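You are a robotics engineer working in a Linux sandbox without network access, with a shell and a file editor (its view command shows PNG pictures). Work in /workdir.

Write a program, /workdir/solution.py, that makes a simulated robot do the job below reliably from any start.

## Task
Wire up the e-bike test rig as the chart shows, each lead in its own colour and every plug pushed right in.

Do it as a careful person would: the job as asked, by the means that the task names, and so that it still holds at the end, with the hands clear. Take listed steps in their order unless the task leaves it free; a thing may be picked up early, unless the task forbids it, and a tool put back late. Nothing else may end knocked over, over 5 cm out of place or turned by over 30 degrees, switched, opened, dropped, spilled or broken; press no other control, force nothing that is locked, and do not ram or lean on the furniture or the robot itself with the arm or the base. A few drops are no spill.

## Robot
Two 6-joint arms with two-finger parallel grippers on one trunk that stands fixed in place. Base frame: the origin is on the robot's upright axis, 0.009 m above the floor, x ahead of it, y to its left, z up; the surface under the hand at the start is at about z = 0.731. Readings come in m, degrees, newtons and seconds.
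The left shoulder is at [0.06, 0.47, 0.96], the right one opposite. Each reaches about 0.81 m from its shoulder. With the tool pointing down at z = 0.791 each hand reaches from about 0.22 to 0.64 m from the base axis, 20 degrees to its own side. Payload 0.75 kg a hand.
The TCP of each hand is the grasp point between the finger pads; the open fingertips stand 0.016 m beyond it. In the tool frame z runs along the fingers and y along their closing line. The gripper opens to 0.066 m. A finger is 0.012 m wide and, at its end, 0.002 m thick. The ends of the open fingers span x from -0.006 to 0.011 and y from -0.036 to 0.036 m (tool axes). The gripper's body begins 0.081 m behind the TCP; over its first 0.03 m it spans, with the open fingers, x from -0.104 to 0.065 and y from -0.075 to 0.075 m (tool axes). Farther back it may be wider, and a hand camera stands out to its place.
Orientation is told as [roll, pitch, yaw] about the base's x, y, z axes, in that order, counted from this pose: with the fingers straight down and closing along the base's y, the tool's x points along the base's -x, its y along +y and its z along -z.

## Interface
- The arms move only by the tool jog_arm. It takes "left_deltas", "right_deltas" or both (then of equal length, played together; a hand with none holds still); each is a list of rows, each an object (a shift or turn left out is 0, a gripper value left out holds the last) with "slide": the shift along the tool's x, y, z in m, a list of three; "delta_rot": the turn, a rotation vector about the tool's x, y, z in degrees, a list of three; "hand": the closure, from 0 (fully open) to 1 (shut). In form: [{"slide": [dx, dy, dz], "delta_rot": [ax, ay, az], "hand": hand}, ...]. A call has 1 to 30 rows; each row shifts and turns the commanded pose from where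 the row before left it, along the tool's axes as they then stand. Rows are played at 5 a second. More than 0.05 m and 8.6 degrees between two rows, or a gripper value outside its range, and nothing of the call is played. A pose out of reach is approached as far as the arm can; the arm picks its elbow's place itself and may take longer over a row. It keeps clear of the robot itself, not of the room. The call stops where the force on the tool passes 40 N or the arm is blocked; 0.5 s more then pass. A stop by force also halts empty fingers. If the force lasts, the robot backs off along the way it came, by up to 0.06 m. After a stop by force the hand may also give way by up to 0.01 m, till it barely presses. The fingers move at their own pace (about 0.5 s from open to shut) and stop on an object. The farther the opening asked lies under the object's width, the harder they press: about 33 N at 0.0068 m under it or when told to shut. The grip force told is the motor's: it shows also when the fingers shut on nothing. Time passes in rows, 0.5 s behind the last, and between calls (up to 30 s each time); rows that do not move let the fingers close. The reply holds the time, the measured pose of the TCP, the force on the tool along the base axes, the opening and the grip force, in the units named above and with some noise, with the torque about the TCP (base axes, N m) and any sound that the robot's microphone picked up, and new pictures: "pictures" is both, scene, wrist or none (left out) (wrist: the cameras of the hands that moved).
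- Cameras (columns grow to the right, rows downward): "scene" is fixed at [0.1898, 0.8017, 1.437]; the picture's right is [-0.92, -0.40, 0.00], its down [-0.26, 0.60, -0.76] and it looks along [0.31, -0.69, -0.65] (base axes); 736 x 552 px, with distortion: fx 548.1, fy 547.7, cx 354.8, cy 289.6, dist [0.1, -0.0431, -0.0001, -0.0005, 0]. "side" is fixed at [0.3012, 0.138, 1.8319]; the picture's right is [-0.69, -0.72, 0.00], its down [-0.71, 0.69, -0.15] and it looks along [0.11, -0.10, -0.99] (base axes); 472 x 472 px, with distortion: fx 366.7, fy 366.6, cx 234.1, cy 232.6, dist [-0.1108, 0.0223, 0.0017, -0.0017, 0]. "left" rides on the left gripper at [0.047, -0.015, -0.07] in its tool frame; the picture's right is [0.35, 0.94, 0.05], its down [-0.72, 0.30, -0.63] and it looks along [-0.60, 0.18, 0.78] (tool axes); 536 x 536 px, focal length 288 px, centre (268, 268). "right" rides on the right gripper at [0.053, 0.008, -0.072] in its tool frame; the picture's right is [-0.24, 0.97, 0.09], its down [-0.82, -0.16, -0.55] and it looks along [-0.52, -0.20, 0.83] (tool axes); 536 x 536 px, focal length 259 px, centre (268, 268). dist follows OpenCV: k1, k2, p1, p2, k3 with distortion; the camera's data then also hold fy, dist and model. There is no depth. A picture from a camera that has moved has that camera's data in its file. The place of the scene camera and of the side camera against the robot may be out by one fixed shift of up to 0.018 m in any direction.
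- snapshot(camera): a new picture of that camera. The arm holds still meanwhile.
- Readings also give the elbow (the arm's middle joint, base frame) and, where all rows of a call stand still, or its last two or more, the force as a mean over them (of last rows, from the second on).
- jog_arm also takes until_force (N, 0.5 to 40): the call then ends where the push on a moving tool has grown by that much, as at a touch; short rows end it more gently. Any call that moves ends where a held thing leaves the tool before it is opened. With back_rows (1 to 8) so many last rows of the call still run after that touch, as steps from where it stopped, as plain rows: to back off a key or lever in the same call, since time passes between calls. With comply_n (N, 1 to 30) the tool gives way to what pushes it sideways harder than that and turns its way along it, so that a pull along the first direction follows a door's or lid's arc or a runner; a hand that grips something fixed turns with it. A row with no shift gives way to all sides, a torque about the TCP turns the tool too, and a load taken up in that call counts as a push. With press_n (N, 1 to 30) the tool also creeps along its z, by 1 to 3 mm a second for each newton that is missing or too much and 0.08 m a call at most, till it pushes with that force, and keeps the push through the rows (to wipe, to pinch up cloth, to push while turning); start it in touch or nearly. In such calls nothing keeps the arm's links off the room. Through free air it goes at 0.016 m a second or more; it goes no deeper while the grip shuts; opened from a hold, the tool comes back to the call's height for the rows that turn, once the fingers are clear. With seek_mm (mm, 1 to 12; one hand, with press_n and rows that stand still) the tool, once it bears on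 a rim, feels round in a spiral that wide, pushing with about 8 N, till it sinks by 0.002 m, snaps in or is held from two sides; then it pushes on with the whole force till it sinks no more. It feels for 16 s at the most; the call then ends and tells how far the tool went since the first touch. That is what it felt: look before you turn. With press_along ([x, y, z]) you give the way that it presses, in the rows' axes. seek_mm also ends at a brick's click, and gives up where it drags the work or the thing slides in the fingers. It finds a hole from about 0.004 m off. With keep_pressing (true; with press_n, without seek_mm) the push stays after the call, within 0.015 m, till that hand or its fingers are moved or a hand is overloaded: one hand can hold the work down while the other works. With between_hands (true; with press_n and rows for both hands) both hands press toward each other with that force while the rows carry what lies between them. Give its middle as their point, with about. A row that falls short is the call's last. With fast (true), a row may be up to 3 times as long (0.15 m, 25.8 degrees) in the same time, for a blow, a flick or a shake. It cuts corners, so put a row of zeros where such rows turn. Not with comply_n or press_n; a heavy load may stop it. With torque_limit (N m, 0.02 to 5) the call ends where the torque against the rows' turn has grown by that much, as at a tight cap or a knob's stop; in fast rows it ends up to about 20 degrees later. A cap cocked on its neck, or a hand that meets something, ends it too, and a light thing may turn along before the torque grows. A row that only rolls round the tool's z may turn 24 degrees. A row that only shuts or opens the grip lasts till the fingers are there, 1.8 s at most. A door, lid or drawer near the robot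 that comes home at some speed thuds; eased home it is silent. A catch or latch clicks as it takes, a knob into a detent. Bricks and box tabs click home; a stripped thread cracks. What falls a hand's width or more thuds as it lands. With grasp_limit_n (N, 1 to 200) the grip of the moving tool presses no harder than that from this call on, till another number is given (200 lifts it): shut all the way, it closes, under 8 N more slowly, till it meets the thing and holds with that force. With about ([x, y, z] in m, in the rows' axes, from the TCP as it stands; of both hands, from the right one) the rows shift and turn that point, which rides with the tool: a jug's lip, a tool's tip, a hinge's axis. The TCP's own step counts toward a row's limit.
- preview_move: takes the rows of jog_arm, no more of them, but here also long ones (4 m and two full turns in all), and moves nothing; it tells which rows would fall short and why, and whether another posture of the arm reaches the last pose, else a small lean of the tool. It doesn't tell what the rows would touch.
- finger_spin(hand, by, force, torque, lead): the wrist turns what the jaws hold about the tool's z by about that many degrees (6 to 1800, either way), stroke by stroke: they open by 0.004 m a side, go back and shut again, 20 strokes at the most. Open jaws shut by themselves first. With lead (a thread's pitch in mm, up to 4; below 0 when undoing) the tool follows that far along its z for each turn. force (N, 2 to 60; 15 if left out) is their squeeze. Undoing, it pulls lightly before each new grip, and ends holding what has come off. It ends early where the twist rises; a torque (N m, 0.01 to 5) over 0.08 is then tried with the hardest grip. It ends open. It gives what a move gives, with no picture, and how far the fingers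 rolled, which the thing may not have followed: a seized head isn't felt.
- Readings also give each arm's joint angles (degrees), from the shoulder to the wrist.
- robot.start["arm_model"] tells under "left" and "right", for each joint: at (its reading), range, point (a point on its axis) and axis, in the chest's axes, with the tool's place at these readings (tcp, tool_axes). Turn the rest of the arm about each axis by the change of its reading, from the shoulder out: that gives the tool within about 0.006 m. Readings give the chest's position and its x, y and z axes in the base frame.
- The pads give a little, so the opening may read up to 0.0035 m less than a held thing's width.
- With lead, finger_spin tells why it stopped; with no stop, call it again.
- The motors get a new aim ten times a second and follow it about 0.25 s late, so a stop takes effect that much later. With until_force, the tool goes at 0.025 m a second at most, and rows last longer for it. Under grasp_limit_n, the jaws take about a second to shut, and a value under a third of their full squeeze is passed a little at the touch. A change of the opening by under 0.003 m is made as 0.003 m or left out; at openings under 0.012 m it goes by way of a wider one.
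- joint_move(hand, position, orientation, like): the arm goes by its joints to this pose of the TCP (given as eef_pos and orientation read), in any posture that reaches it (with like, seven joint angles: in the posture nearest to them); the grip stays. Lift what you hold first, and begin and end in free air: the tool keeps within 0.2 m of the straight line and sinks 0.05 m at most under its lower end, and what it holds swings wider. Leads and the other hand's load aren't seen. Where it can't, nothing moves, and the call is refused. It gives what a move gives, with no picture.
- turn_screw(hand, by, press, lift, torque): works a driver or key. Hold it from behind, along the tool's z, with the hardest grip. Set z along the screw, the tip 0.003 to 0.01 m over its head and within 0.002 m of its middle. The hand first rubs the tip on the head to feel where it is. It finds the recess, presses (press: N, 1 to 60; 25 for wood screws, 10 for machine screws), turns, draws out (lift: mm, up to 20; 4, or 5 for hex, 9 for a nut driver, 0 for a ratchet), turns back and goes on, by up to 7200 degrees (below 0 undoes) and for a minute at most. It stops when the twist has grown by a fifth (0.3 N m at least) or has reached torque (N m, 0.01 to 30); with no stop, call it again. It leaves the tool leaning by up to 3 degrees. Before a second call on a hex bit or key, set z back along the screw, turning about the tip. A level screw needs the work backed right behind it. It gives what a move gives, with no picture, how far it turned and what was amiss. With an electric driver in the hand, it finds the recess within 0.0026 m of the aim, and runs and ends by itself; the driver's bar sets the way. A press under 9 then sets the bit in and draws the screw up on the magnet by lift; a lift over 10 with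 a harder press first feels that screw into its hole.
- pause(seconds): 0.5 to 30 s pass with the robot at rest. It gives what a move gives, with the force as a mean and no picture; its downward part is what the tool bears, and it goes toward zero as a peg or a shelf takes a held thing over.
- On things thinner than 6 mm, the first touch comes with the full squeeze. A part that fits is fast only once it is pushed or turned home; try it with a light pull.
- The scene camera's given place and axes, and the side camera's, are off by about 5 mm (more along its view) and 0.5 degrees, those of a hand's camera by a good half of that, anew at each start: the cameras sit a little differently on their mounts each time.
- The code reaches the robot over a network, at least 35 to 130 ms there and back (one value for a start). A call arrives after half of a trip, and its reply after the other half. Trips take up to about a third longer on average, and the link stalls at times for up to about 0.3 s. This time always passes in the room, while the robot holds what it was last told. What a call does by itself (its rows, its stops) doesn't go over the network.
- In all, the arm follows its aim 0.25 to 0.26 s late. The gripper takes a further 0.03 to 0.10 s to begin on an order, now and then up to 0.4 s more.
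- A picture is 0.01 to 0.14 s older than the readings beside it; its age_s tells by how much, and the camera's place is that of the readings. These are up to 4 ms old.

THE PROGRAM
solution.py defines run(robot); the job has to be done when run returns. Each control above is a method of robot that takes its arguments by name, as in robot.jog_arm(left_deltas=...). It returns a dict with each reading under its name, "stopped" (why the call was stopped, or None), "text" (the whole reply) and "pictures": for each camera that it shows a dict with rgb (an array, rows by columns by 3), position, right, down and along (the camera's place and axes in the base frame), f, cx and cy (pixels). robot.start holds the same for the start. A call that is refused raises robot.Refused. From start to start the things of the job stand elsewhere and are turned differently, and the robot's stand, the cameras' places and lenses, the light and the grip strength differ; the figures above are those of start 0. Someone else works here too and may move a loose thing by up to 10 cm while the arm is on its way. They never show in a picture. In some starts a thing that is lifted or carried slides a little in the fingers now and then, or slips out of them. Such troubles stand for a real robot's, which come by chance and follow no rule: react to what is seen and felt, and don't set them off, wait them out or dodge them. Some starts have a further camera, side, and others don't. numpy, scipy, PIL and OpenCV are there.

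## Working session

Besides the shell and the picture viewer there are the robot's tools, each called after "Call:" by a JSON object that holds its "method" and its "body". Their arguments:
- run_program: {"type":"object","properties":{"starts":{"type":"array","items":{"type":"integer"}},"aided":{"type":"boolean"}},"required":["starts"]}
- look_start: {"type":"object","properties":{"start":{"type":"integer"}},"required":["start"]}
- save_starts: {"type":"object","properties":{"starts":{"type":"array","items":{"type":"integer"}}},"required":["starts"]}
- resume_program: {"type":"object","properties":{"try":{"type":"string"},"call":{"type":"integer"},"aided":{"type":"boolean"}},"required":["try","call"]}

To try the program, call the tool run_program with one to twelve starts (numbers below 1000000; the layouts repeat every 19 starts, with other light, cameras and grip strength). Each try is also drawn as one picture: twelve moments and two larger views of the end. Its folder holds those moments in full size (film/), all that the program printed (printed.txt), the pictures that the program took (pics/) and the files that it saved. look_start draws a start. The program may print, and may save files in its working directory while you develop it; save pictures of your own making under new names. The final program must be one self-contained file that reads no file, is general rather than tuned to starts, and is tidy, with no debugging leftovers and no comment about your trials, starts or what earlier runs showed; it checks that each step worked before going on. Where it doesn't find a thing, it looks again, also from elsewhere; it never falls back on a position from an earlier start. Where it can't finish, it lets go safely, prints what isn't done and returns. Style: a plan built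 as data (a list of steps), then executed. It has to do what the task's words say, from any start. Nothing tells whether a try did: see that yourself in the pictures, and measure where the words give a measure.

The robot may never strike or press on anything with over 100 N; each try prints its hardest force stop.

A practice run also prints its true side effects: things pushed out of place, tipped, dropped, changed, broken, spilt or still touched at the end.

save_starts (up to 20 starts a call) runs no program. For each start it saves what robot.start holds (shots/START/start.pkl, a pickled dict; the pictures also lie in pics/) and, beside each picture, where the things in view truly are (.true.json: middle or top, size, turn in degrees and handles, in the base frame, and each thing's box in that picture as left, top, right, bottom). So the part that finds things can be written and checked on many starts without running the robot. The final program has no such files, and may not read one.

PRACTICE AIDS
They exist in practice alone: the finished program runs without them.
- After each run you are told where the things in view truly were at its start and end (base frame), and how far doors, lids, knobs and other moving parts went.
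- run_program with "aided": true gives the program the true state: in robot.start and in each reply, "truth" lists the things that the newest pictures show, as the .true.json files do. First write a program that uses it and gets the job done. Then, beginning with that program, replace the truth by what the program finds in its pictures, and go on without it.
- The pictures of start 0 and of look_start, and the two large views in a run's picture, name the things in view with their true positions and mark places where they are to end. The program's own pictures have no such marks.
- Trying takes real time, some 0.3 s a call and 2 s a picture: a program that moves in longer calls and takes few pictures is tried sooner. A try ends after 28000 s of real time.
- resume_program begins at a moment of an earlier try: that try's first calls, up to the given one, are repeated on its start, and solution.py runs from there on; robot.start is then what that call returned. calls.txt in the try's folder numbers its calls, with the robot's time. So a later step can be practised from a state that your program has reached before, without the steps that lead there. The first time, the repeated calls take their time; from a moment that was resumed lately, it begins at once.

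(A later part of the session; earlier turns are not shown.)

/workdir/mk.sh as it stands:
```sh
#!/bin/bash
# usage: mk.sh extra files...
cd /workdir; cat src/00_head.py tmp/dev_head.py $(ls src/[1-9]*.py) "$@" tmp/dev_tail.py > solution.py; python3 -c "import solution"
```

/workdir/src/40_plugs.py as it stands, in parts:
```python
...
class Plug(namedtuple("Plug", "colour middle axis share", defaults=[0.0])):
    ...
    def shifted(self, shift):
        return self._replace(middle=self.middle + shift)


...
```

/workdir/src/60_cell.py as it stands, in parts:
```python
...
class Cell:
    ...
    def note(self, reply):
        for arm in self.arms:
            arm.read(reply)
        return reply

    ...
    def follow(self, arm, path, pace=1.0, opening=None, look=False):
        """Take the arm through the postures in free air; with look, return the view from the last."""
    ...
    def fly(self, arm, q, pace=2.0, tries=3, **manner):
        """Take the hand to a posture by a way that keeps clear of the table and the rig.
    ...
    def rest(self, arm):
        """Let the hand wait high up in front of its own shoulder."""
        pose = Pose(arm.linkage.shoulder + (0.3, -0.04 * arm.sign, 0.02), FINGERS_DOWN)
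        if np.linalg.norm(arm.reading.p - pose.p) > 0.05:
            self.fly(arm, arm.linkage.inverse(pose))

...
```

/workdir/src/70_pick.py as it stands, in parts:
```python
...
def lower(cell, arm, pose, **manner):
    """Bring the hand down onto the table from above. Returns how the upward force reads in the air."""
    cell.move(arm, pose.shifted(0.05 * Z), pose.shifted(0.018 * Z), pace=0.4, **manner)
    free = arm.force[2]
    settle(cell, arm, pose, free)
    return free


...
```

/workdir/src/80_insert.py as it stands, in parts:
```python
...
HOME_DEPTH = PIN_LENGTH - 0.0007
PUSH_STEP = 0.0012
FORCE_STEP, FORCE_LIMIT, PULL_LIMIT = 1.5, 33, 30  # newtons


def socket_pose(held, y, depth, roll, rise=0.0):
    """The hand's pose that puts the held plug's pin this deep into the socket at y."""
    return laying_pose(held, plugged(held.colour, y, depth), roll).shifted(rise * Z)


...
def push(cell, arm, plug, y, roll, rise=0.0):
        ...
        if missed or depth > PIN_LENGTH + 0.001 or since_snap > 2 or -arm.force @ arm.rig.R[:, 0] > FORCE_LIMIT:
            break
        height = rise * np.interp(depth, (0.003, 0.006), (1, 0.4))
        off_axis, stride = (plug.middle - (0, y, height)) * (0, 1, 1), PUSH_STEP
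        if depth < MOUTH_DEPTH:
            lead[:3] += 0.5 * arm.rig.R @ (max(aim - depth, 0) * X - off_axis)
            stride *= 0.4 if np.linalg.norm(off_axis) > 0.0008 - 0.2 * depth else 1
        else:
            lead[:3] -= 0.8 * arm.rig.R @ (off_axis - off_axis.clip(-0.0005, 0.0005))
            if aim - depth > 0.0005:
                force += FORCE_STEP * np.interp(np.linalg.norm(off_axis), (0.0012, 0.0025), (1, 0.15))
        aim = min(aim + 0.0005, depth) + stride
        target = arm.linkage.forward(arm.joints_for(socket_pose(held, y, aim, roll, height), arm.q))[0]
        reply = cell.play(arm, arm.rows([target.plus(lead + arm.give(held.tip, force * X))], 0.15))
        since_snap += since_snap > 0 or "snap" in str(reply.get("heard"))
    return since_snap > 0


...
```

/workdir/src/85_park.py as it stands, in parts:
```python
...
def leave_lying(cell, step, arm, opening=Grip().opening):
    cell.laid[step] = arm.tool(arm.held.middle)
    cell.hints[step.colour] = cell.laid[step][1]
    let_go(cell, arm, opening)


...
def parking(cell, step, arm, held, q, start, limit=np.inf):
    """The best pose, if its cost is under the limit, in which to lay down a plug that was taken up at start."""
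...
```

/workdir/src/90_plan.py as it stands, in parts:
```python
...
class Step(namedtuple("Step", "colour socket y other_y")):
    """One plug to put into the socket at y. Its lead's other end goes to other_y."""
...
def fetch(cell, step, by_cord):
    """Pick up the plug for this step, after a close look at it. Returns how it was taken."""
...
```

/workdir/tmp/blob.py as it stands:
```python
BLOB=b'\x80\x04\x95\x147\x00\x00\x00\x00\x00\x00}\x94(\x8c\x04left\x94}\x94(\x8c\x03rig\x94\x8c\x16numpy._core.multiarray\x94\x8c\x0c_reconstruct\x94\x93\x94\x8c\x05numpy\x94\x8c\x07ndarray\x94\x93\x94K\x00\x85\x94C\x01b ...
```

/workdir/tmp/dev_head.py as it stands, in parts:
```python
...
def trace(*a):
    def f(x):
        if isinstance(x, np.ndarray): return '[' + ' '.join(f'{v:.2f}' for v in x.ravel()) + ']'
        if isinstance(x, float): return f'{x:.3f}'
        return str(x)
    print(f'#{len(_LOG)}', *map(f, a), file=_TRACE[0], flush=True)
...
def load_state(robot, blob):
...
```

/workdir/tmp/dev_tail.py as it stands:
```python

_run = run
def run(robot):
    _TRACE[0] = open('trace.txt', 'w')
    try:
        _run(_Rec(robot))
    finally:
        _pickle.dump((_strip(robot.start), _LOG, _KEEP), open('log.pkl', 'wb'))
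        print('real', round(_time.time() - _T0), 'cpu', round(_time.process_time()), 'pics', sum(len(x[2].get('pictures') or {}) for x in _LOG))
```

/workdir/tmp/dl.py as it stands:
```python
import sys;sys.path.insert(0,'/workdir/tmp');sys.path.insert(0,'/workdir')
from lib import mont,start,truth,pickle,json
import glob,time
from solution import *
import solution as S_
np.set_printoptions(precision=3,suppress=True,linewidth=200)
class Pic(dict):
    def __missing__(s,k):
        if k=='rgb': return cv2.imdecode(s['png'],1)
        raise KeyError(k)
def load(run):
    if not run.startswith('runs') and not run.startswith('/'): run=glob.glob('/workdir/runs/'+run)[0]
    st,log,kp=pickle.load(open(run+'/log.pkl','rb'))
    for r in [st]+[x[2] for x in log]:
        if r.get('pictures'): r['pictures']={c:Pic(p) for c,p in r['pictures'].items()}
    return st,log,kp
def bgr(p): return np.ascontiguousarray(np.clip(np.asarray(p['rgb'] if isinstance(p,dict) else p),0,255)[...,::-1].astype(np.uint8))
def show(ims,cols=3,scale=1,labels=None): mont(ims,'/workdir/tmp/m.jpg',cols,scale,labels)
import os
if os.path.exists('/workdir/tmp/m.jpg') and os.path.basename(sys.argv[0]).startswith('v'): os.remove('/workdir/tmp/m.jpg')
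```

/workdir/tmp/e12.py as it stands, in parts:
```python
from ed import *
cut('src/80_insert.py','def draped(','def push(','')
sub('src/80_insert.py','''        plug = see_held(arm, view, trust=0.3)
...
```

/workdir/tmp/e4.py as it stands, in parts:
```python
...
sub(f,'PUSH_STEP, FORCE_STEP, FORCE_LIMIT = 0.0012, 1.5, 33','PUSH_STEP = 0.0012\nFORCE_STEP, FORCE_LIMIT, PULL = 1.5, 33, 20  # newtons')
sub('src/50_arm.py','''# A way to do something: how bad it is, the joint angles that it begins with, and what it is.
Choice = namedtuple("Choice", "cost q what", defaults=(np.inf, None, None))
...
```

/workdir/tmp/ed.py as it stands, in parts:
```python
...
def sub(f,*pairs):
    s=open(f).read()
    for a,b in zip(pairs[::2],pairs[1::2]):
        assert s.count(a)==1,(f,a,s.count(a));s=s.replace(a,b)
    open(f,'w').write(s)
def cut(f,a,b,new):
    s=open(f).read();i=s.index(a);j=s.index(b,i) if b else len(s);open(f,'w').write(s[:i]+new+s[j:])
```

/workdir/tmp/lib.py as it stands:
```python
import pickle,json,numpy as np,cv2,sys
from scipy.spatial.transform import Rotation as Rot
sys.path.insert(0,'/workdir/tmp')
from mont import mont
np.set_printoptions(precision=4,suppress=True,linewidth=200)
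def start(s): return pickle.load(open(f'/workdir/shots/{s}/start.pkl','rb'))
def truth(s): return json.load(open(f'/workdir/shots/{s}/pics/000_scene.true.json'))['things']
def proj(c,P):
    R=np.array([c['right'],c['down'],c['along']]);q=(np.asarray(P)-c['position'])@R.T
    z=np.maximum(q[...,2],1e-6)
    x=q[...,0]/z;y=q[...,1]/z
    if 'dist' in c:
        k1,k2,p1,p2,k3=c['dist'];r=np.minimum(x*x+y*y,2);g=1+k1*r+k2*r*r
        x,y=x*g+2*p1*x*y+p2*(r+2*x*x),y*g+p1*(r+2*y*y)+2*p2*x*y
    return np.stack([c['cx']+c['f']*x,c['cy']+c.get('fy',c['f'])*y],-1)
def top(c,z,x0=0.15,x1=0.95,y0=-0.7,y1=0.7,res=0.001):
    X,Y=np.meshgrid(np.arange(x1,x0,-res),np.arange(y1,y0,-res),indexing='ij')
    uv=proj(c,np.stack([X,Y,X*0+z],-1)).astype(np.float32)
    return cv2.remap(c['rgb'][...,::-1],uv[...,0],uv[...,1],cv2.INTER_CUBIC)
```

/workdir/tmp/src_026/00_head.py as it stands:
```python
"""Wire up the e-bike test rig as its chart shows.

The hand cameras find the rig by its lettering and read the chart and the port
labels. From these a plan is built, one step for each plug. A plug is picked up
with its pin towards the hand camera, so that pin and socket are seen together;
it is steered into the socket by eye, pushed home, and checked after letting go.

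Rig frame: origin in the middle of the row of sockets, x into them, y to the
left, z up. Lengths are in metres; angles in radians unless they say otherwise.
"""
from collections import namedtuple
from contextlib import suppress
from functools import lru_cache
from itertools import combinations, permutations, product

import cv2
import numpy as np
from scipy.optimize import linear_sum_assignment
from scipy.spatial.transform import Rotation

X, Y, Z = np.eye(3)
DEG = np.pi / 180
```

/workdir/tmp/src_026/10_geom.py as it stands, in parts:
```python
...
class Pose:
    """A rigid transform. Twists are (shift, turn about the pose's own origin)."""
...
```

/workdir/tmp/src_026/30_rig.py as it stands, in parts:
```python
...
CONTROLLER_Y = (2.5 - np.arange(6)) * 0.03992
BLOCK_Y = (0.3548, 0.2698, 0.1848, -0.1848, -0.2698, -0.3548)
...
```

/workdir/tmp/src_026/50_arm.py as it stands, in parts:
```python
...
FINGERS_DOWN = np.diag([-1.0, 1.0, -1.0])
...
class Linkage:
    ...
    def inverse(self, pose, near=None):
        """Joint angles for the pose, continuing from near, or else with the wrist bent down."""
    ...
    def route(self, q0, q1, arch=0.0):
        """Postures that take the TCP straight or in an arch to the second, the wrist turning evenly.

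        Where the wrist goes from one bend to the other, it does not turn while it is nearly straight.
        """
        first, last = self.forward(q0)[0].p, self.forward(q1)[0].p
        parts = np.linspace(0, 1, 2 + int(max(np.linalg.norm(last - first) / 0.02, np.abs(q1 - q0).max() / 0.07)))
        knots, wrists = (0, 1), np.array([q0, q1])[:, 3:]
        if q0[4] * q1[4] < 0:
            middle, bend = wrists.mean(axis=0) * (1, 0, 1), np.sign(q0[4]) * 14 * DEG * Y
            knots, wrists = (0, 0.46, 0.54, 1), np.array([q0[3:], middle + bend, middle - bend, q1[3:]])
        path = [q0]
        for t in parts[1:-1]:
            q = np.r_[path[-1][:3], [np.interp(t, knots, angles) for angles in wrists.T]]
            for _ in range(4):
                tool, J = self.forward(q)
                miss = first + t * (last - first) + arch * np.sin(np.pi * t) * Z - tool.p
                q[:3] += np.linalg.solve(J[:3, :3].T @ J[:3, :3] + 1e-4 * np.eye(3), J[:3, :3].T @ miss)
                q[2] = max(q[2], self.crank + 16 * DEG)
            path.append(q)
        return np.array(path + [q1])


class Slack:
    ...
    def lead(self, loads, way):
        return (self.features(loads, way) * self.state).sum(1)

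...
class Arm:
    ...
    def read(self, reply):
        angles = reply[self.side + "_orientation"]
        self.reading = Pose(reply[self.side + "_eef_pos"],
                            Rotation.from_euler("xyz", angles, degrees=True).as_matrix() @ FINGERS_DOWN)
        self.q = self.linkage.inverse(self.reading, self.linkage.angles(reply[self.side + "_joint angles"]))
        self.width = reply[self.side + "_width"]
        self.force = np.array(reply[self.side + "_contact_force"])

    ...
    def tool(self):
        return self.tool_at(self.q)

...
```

```bash
cd /workdir/tmp && cat > e13.py <<'E'
from ed import *
cut('src/50_arm.py','        parts = np.linspace(0, 1, 2 + int(max(','        knots, wrists = (0, 1)','''        span = max(np.linalg.norm(last - first) / 0.02, np.abs(q1 - q0).max() / 0.07)
        parts = np.linspace(0, 1, 2 + int(span * (2 if arch else 1) + arch / 0.02))
        rises = arch * np.sin(np.pi * parts)
        if arch:
            parts = np.sin(np.pi / 2 * np.sin(np.pi / 2 * parts) ** 2) ** 2
''')
sub('src/50_arm.py','for t in parts[1:-1]:','for t, rise in zip(parts[1:-1], rises[1:]):','arch * np.sin(np.pi * t) * Z','rise * Z')
sub('src/80_insert.py','''            lead[:3] -= 0.8 * arm.rig.R @ (off_axis - off_axis.clip(-0.0005, 0.0005))
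            if aim - depth > 0.0005:
                force += FORCE_STEP * np.interp(np.linalg.norm(off_axis), (0.0012, 0.0025), (1, 0.15))
''','''            off_axis -= off_axis.clip(*LEEWAY)
            lead[:3] -= 0.7 * arm.rig.R @ off_axis
            if aim - depth > 0.0005:
                force += FORCE_STEP * np.interp(np.linalg.norm(off_axis), (0.0005, 0.0015), (1, 0.15))
''','PUSH_STEP = 0.0012\n','''PUSH_STEP = 0.0012
LEEWAY = (0, -0.0005, -0.0014), (0, 0.0005, -0.0004)  # of the body off the axis; with its tail up, it jams
''')
E
python3 e13.py; python3 state.py 027_start33 207 | cut -c1-100; cat > exp8.py <<'E'

def run(robot):
    cell,_=load_state(robot,BLOB)
    step=Step('red','BRAKE',BLOCK_Y[0],CONTROLLER_Y[1])
    arm=fetch(cell,step,False).arm
    choice = parking(cell, step, arm, arm.held, arm.q, arm.taken)
    path=arm.linkage.route(arm.q,choice.q,0.30)
    ks=(np.array([0,.1,.2,.3,.45,.6,.75,.85,1])*(len(path)-1)).round().astype(int)
    for a,b in zip(ks,ks[1:]):
        cell.follow(arm,path[a:b+1],0.6);cell.note(robot.snapshot(camera='scene'));print(len(_LOG),arm.tool.p.round(2),arm.tool.R[:,2].round(1),arm.force)
    lower(cell, arm, choice.what.shifted(0.002 * Z));leave_lying(cell, step, arm);cell.rest(arm);robot.snapshot(camera='scene');print(len(_LOG))
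E
cd .. && ./mk.sh tmp/blob.py tmp/exp8.py
```

```text
[20, 72, 111, 173, 207, 289, 409, 543, 602, 641, 677, 718, 806, 932, 1056, 1083, 1111, 1264]
```

Call:
{"method": "resume_program", "body": {"try": "027_start33", "call": 207}}

```text
start 33: the program crashed; ended at 340 s after 11 calls; force stops 0; side effects: rig red lead a is still touched; rig blue lead is still touched; picture: runs/028_start33/film.png
truly, at the start (base frame, m): yellow lead middle [0.363, -0.177, 0.745]; yellow plug middle [0.381, -0.054, 0.744], turned -179.0 degrees; yellow plug middle [0.436, -0.073, 0.743], turned 159.0 degrees; red lead middle [0.347, -0.191, 0.743]; red plug middle [0.282, -0.298, 0.743], turned 163.0 degrees; red plug middle [0.337, -0.317, 0.743], turned 168.0 degrees; purple lead middle [0.373, -0.247, 0.742]; purple plug middle [0.4, -0.373, 0.743], turned -157.0 degrees; purple plug middle [0.461, -0.337, 0.743], turned -149.0 degrees; green lead middle [0.289, 0.236, 0.74]; green plug middle [0.262, 0.358, 0.743], turned 3.0 degrees; green plug middle [0.31, 0.359, 0.743], turned 2.0 degrees; orange lead middle [0.345, -0.064, 0.741]; orange plug middle [0.345, 0.061, 0.743], turned 169.0 degrees; orange plug middle [0.392, 0.051, 0.743], turned 169.0 degrees; blue lead middle [0.467, 0.224, 0.74]
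truly, at the end (base frame, m): yellow lead middle [0.407, 0.067, 0.778]; yellow plug middle [0.509, 0.16, 0.771], turned 99.0 degrees; yellow plug middle [0.508, 0.075, 0.77], turned 61.0 degrees; red lead middle [0.383, -0.073, 0.804]; red plug middle [0.389, -0.174, 0.893], turned -144.0 degrees; red plug middle [0.369, -0.191, 0.744], turned -20.0 degrees; purple lead middle [0.391, -0.086, 0.756]; purple plug middle [0.383, -0.215, 0.743], turned 4.0 degrees; purple plug middle [0.435, -0.196, 0.743], turned 9.0 degrees; green lead middle [0.289, 0.236, 0.74]; green plug middle [0.262, 0.358, 0.743], turned -179.0 degrees; green plug middle [0.31, 0.359, 0.743], turned 1.0 degrees; orange lead middle [0.342, -0.068, 0.74]; orange plug middle [0.345, 0.057, 0.743], turned -9.0 degrees; orange plug middle [0.385, 0.049, 0.743], turned 167.0 degrees; blue lead middle [0.415, -0.155, 0.825]
real 428 cpu 4 pics 5
Traceback (most recent call last):
  File "solution.py", line 2084, in run
    _run(_Rec(robot))
    ~~~~^^^^^^^^^^^^^
  File "solution.py", line 2077, in run
    cell.follow(arm,path[a:b+1],0.6);cell.note(robot.snapshot(camera='scene'));print(len(_LOG),arm.tool.p.round(2),arm.tool.R[:,2].round(1),arm.force)
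                                     ~~~~~~~~~^^^^^^^^^^^^^^^^^^^^^^^^^^^^^^^^
  File "solution.py", line 1104, in note
    arm.read(reply)
    ~~~~~~~~^^^^^^^
  File "solution.py", line 918, in read
    angles = reply[self.side + "_orientation"]
             ~~~~~^^^^^^^^^^^^^^^^^^^^^^^^^^^^
KeyError: 'left_orientation'
```

```bash
cd /workdir && sed -i "s/cell.note(robot.snapshot(camera='scene'))/robot.snapshot(camera='scene')/" tmp/exp8.py && ./mk.sh tmp/blob.py tmp/exp8.py; cat > tmp/vs.py <<'E'
from dl import *
st,log,kp=load(sys.argv[1]);ims=[];lab=[]
x0,y0,x1,y1=map(int,sys.argv[4].split(','))
for i,x in enumerate(log):
    p=(x[2].get('pictures') or {}).get('scene')
    if p is not None: ims.append(cv2.resize(bgr(p)[y0:y1,x0:x1],None,fx=float(sys.argv[3]),fy=float(sys.argv[3]),interpolation=cv2.INTER_CUBIC));lab.append(i+1)
show(ims,int(sys.argv[2]),1,lab)
E
```

```text
(no output)
```

Call:
{"method": "resume_program", "body": {"try": "027_start33", "call": 207}}

```text
start 33: the program ran to its end; ended at 360 s after 31 calls; force stops 0; side effects: none; picture: runs/029_start33/film.png
truly, at the start (base frame, m): yellow lead middle [0.363, -0.177, 0.745]; yellow plug middle [0.381, -0.054, 0.744], turned -179.0 degrees; yellow plug middle [0.436, -0.073, 0.743], turned 159.0 degrees; red lead middle [0.347, -0.191, 0.743]; red plug middle [0.282, -0.298, 0.743], turned 163.0 degrees; red plug middle [0.337, -0.317, 0.743], turned 168.0 degrees; purple lead middle [0.373, -0.247, 0.742]; purple plug middle [0.4, -0.373, 0.743], turned -157.0 degrees; purple plug middle [0.461, -0.337, 0.743], turned -149.0 degrees; green lead middle [0.289, 0.236, 0.74]; green plug middle [0.262, 0.358, 0.743], turned 3.0 degrees; green plug middle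 [0.31, 0.359, 0.743], turned 2.0 degrees; orange lead middle [0.345, -0.064, 0.741]; orange plug middle [0.345, 0.061, 0.743], turned 169.0 degrees; orange plug middle [0.392, 0.051, 0.743], turned 169.0 degrees; blue lead middle [0.467, 0.224, 0.74]
truly, at the end (base frame, m): yellow lead middle [0.406, 0.068, 0.759]; yellow plug middle [0.509, 0.16, 0.771], turned 91.0 degrees; yellow plug middle [0.508, 0.075, 0.77], turned 65.0 degrees; red lead middle [0.371, -0.031, 0.754]; red plug middle [0.427, 0.067, 0.746], turned 17.0 degrees; red plug middle [0.396, -0.113, 0.744], turned -9.0 degrees; purple lead middle [0.395, -0.086, 0.742]; purple plug middle [0.413, -0.205, 0.743], turned 174.0 degrees; purple plug middle [0.435, -0.198, 0.743], turned -167.0 degrees; green lead middle [0.289, 0.236, 0.74]; green plug middle [0.262, 0.358, 0.743], turned -179.0 degrees; green plug middle [0.31, 0.359, 0.743], turned 1.0 degrees; orange lead middle [0.342, -0.064, 0.74]; orange plug middle [0.345, 0.057, 0.743], turned -12.0 degrees; orange plug middle [0.394, 0.053, 0.743], turned -18.0 degrees; blue lead middle [0.394, -0.135, 0.764]
9 [-0.14 -0.14  0.14] [ 0.2 -0.3 -0.9] [ 3.8  4.  -1.1]
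11 [-0.14 -0.14  0.22] [ 0.3 -0.1 -0.9] [ 1.1  1.8 -2.7]
13 [-0.14 -0.12  0.29] [ 0.4  0.  -0.9] [ 1.1 -0.1 -3. ]
15 [-0.15 -0.06  0.35] [ 0.6  0.3 -0.8] [-2.1 -4.3 -2.4]
17 [-0.15  0.    0.34] [ 0.6  0.4 -0.7] [-1.1 -3.3 -1.7]
19 [-0.16  0.05  0.27] [ 0.5  0.4 -0.8] [-0.2 -0.9  0.9]
21 [-0.16  0.06  0.2 ] [ 0.5  0.4 -0.8] [ 0.3 -2.5  0.7]
23 [-0.16  0.06  0.05] [ 0.4  0.2 -0.9] [-3.3 -5.1  1. ]
31
real 96 cpu 3 pics 12
```

```bash
cd /workdir/tmp && python3 vs.py 029_start33 5 1.4 200,60,430,340
```

```text
(no output)
```

View /workdir/tmp/m.jpg

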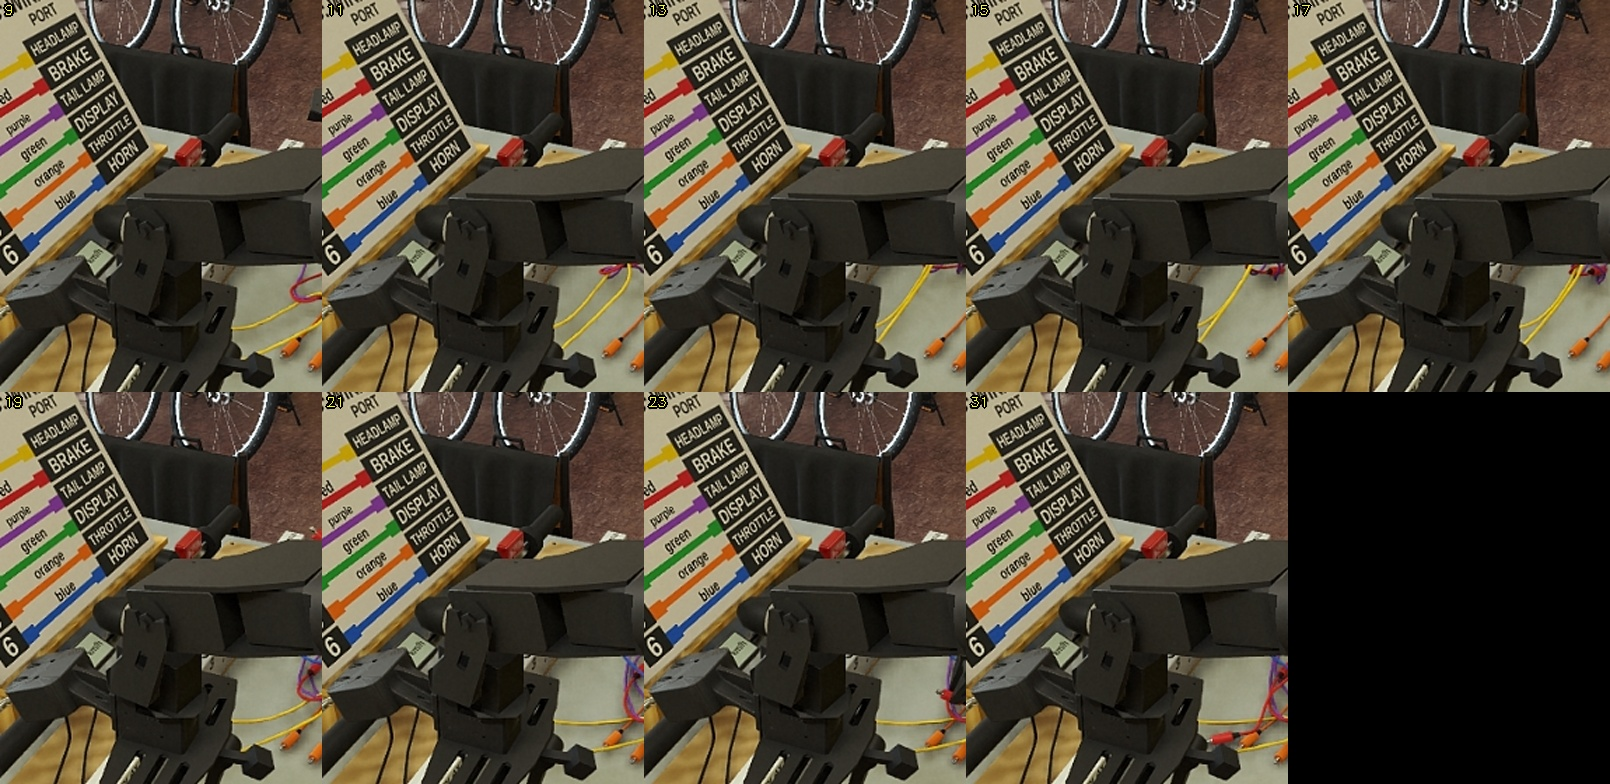

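```bash
cd /workdir && python3 - <<'E'
s=open('tmp/exp8.py').read()
s=s.replace("    choice = parking","    L=cell.arms[0];cell.fly(L,L.linkage.inverse(Pose(L.linkage.shoulder+(.2,.2,.05),FINGERS_DOWN)));robot.snapshot(camera='scene')\n    choice = parking")
open('tmp/exp8.py','w').write(s)
E
./mk.sh tmp/blob.py tmp/exp8.py
```

```text
(no output)
```

Call:
{"method": "resume_program", "body": {"try": "027_start33", "call": 207}}

```text
start 33: the program ran to its end; ended at 364 s after 35 calls; force stops 0; side effects: none; picture: runs/030_start33/film.png
truly, at the start (base frame, m): yellow lead middle [0.363, -0.177, 0.745]; yellow plug middle [0.381, -0.054, 0.744], turned -179.0 degrees; yellow plug middle [0.436, -0.073, 0.743], turned 159.0 degrees; red lead middle [0.347, -0.191, 0.743]; red plug middle [0.282, -0.298, 0.743], turned 163.0 degrees; red plug middle [0.337, -0.317, 0.743], turned 168.0 degrees; purple lead middle [0.373, -0.247, 0.742]; purple plug middle [0.4, -0.373, 0.743], turned -157.0 degrees; purple plug middle [0.461, -0.337, 0.743], turned -149.0 degrees; green lead middle [0.289, 0.236, 0.74]; green plug middle [0.262, 0.358, 0.743], turned 3.0 degrees; green plug middle [0.31, 0.359, 0.743], turned 2.0 degrees; orange lead middle [0.345, -0.064, 0.741]; orange plug middle [0.345, 0.061, 0.743], turned 169.0 degrees; orange plug middle [0.392, 0.051, 0.743], turned 169.0 degrees; blue lead middle [0.467, 0.224, 0.74]
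truly, at the end (base frame, m): yellow lead middle [0.406, 0.068, 0.759]; yellow plug middle [0.509, 0.16, 0.771], turned 89.0 degrees; yellow plug middle [0.508, 0.075, 0.77], turned 66.0 degrees; red lead middle [0.37, -0.033, 0.754]; red plug middle [0.417, 0.063, 0.746], turned -3.0 degrees; red plug middle [0.395, -0.116, 0.744], turned -11.0 degrees; purple lead middle [0.394, -0.085, 0.742]; purple plug middle [0.409, -0.204, 0.743], turned 172.0 degrees; purple plug middle [0.436, -0.197, 0.743], turned -167.0 degrees; green lead middle [0.289, 0.236, 0.74]; green plug middle [0.262, 0.358, 0.743], turned -179.0 degrees; green plug middle [0.31, 0.359, 0.743], turned 1.0 degrees; orange lead middle [0.342, -0.065, 0.74]; orange plug middle [0.345, 0.057, 0.743], turned -12.0 degrees; orange plug middle [0.391, 0.053, 0.743], turned 167.0 degrees; blue lead middle [0.393, -0.135, 0.763]
11 [-0.14 -0.14  0.15] [ 0.2 -0.3 -0.9] [ 4.5  4.8 -1.4]
13 [-0.14 -0.14  0.22] [ 0.3 -0.1 -0.9] [ 0.9  0.9 -2.9]
15 [-0.14 -0.12  0.29] [ 0.4  0.  -0.9] [ 0.6  1.1 -3.2]
17 [-0.15 -0.07  0.34] [ 0.5  0.2 -0.8] [-2.2 -4.6 -3. ]
19 [-0.15  0.    0.33] [ 0.6  0.4 -0.7] [-2.5 -5.  -2.2]
21 [-0.16  0.04  0.26] [ 0.5  0.4 -0.8] [-0.5 -1.6  0. ]
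23 [-0.16  0.05  0.2 ] [ 0.5  0.3 -0.8] [-0.4  0.7  1.6]
25 [-0.16  0.06  0.05] [ 0.4  0.2 -0.9] [-1.7 -5.   1.3]
35
real 116 cpu 3 pics 13
```

```bash
cd /workdir/tmp && python3 vs.py 030_start33 5 1.4 290,70,490,350
```

```text
(no output)
```

View /workdir/tmp/m.jpg

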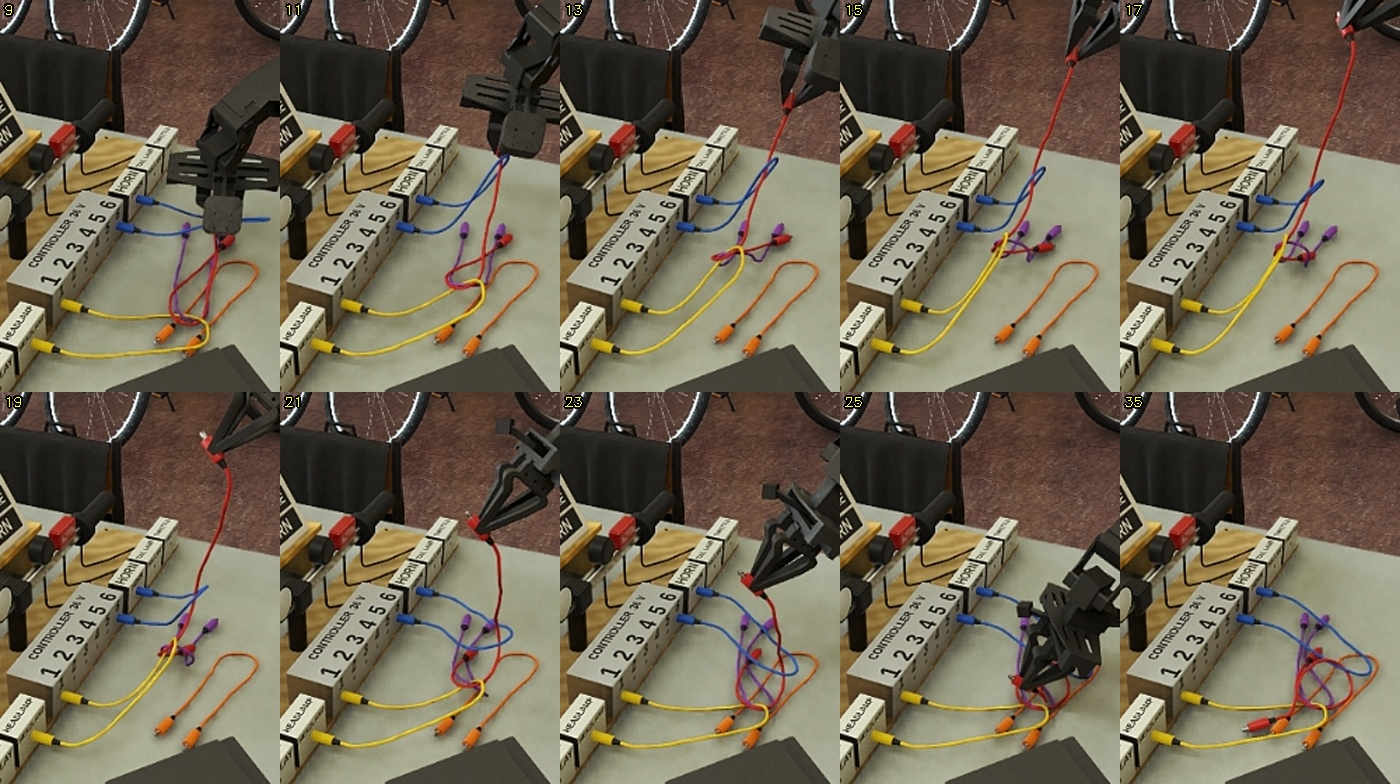

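```bash
cd /workdir/tmp
cat > t45.py <<'E'
import glob,re,sys
for d in sorted(glob.glob('/workdir/runs/'+sys.argv[1])):
    L=open(d+'/trace.txt').read().split('\n');out=None
    for l in L:
        w=l.split()
        if len(w)<2: continue
        v=[float(x) for x in re.findall(r'-?\d+\.\d+',l)]
        if w[1]=='STEP': y=v[0]
        if w[1]=='pick': pk=f'y{y:.2f} {w[3][0]} c{v[0]:.0f} hd{v[4]:.0f} t{v[5]:.0f} r{v[6]:.0f}'
        if w[1]=='held':
            h=f'(x{v[1]:.0f} z{v[3]:.0f} t{v[6]:.0f} s{v[0]:.1f})'
            if out: print(out,'->',h);out=None
        if w[1]=='retilt': out=f'{d[-2:]}{w[0]} {pk} {h} c{v[0]:.0f} hd{v[4]:.0f} t{v[5]:.0f}'
        if w[1]=='grasp' and out: out+=f' w{v[2]:.0f}'
        if w[1]=='SETBACK' and out: print(out,'X');out=None
E
python3 t45.py '027*'; grep -c "left the tool" ../runs/02[0-7]*/trace.txt | grep -v ":0" | sed 's/.*runs.//; s/.trace.txt//' | tr '\n' ' '; python3 -c "
import pickle;s=pickle.load(open('/workdir/shots/0/start.pkl','rb'));print(s['arm_model']['left']['range'])"
```

```text
27#30 y0.10 l c8 hd128 t12 r-9 (x1 z8 t10 s0.7) c3 hd29 t25 w11 -> (x14 z15 t14 s1.0)
27#42 y0.10 l c8 hd128 t12 r-9 (x14 z15 t14 s1.0) c2 hd29 t25 w6 X
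27#281 y-0.06 l c9 hd101 t0 r0 (x-2 z10 t-5 s0.7) c5 hd-29 t25 w0 X
27#344 y-0.18 l c15 hd116 t12 r-9 (x2 z11 t13 s0.8) c11 hd-29 t32 w11 -> (x-2 z7 t39 s0.9)
27#357 y-0.18 l c15 hd116 t12 r-9 (x-2 z7 t39 s0.9) c9 hd-29 t32 w11 -> (x4 z7 t43 s0.9)
30#207 y0.10 r c10 hd118 t12 r-9 (x-1 z10 t14 s0.7) c8 hd29 t32 w11 -> (x14 z21 t29 s1.0)
30#492 y-0.02 l c8 hd58 t12 r9 (x0 z11 t14 s0.8) c7 hd0 t32 w11 -> (x0 z9 t25 s0.9)
31#416 y0.06 r c17 hd101 t31 r-9 (x4 z9 t42 s0.9) c17 hd29 t32 w12 -> (x-1 z11 t29 s1.0)
31#466 y-0.35 r c7 hd-82 t12 r9 (x2 z9 t11 s0.7) c5 hd-29 t25 w12 -> (x-3 z10 t36 s0.3)
36#556 y0.06 l c6 hd-97 t25 r0 (x-6 z8 t19 s0.9) c6 hd0 t25 w12 -> (x-1 z8 t9 s0.3)
47#64 y0.18 l c7 hd95 t12 r-9 (x4 z11 t9 s0.8) c2 hd29 t25 w11 -> (x7 z17 t24 s0.9)
47#409 y-0.27 r c1 hd-76 t19 r0 (x4 z11 t15 s0.8) c5 hd-29 t25 w0 X
47#431 y-0.27 r c1 hd-56 t19 r0 (x5 z10 t13 s0.8) c5 hd-29 t25 w0 X
47#469 y-0.27 r c2 hd-62 t19 r-9 (x7 z13 t13 s0.9) c5 hd-29 t25 X
47#846 y0.27 l c8 hd66 t19 r-9 (x8 z16 t11 s0.8) c5 hd29 t25 w11 -> (x10 z18 t23 s0.9)
51#36 y0.10 l c11 hd110 t0 r0 (x-1 z8 t2 s0.7) c3 hd29 t25 w12 -> (x-2 z6 t17 s1.0)
51#305 y-0.10 l c7 hd83 t37 r0 (x-0 z8 t41 s0.9) c9 hd-29 t32 w12 -> (x10 z17 t39 s1.0)
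51#469 y-0.35 r c6 hd-75 t12 r9 (x0 z11 t10 s0.8) c5 hd-29 t25 w12 -> (x-2 z7 t24 s0.4)
020_start0:1 020_start7:1 024_start20:1 026_start13:2 026_start15:1 027_start31:1 027_start33:7 027_start47:2 [[-175.0, 175.0], [-104.0, 70.0], [0.0, 0.0], [2.0, 178.0], [-175.0, 175.0], [-105.0, 126.0], [-175.0, 175.0]]
```

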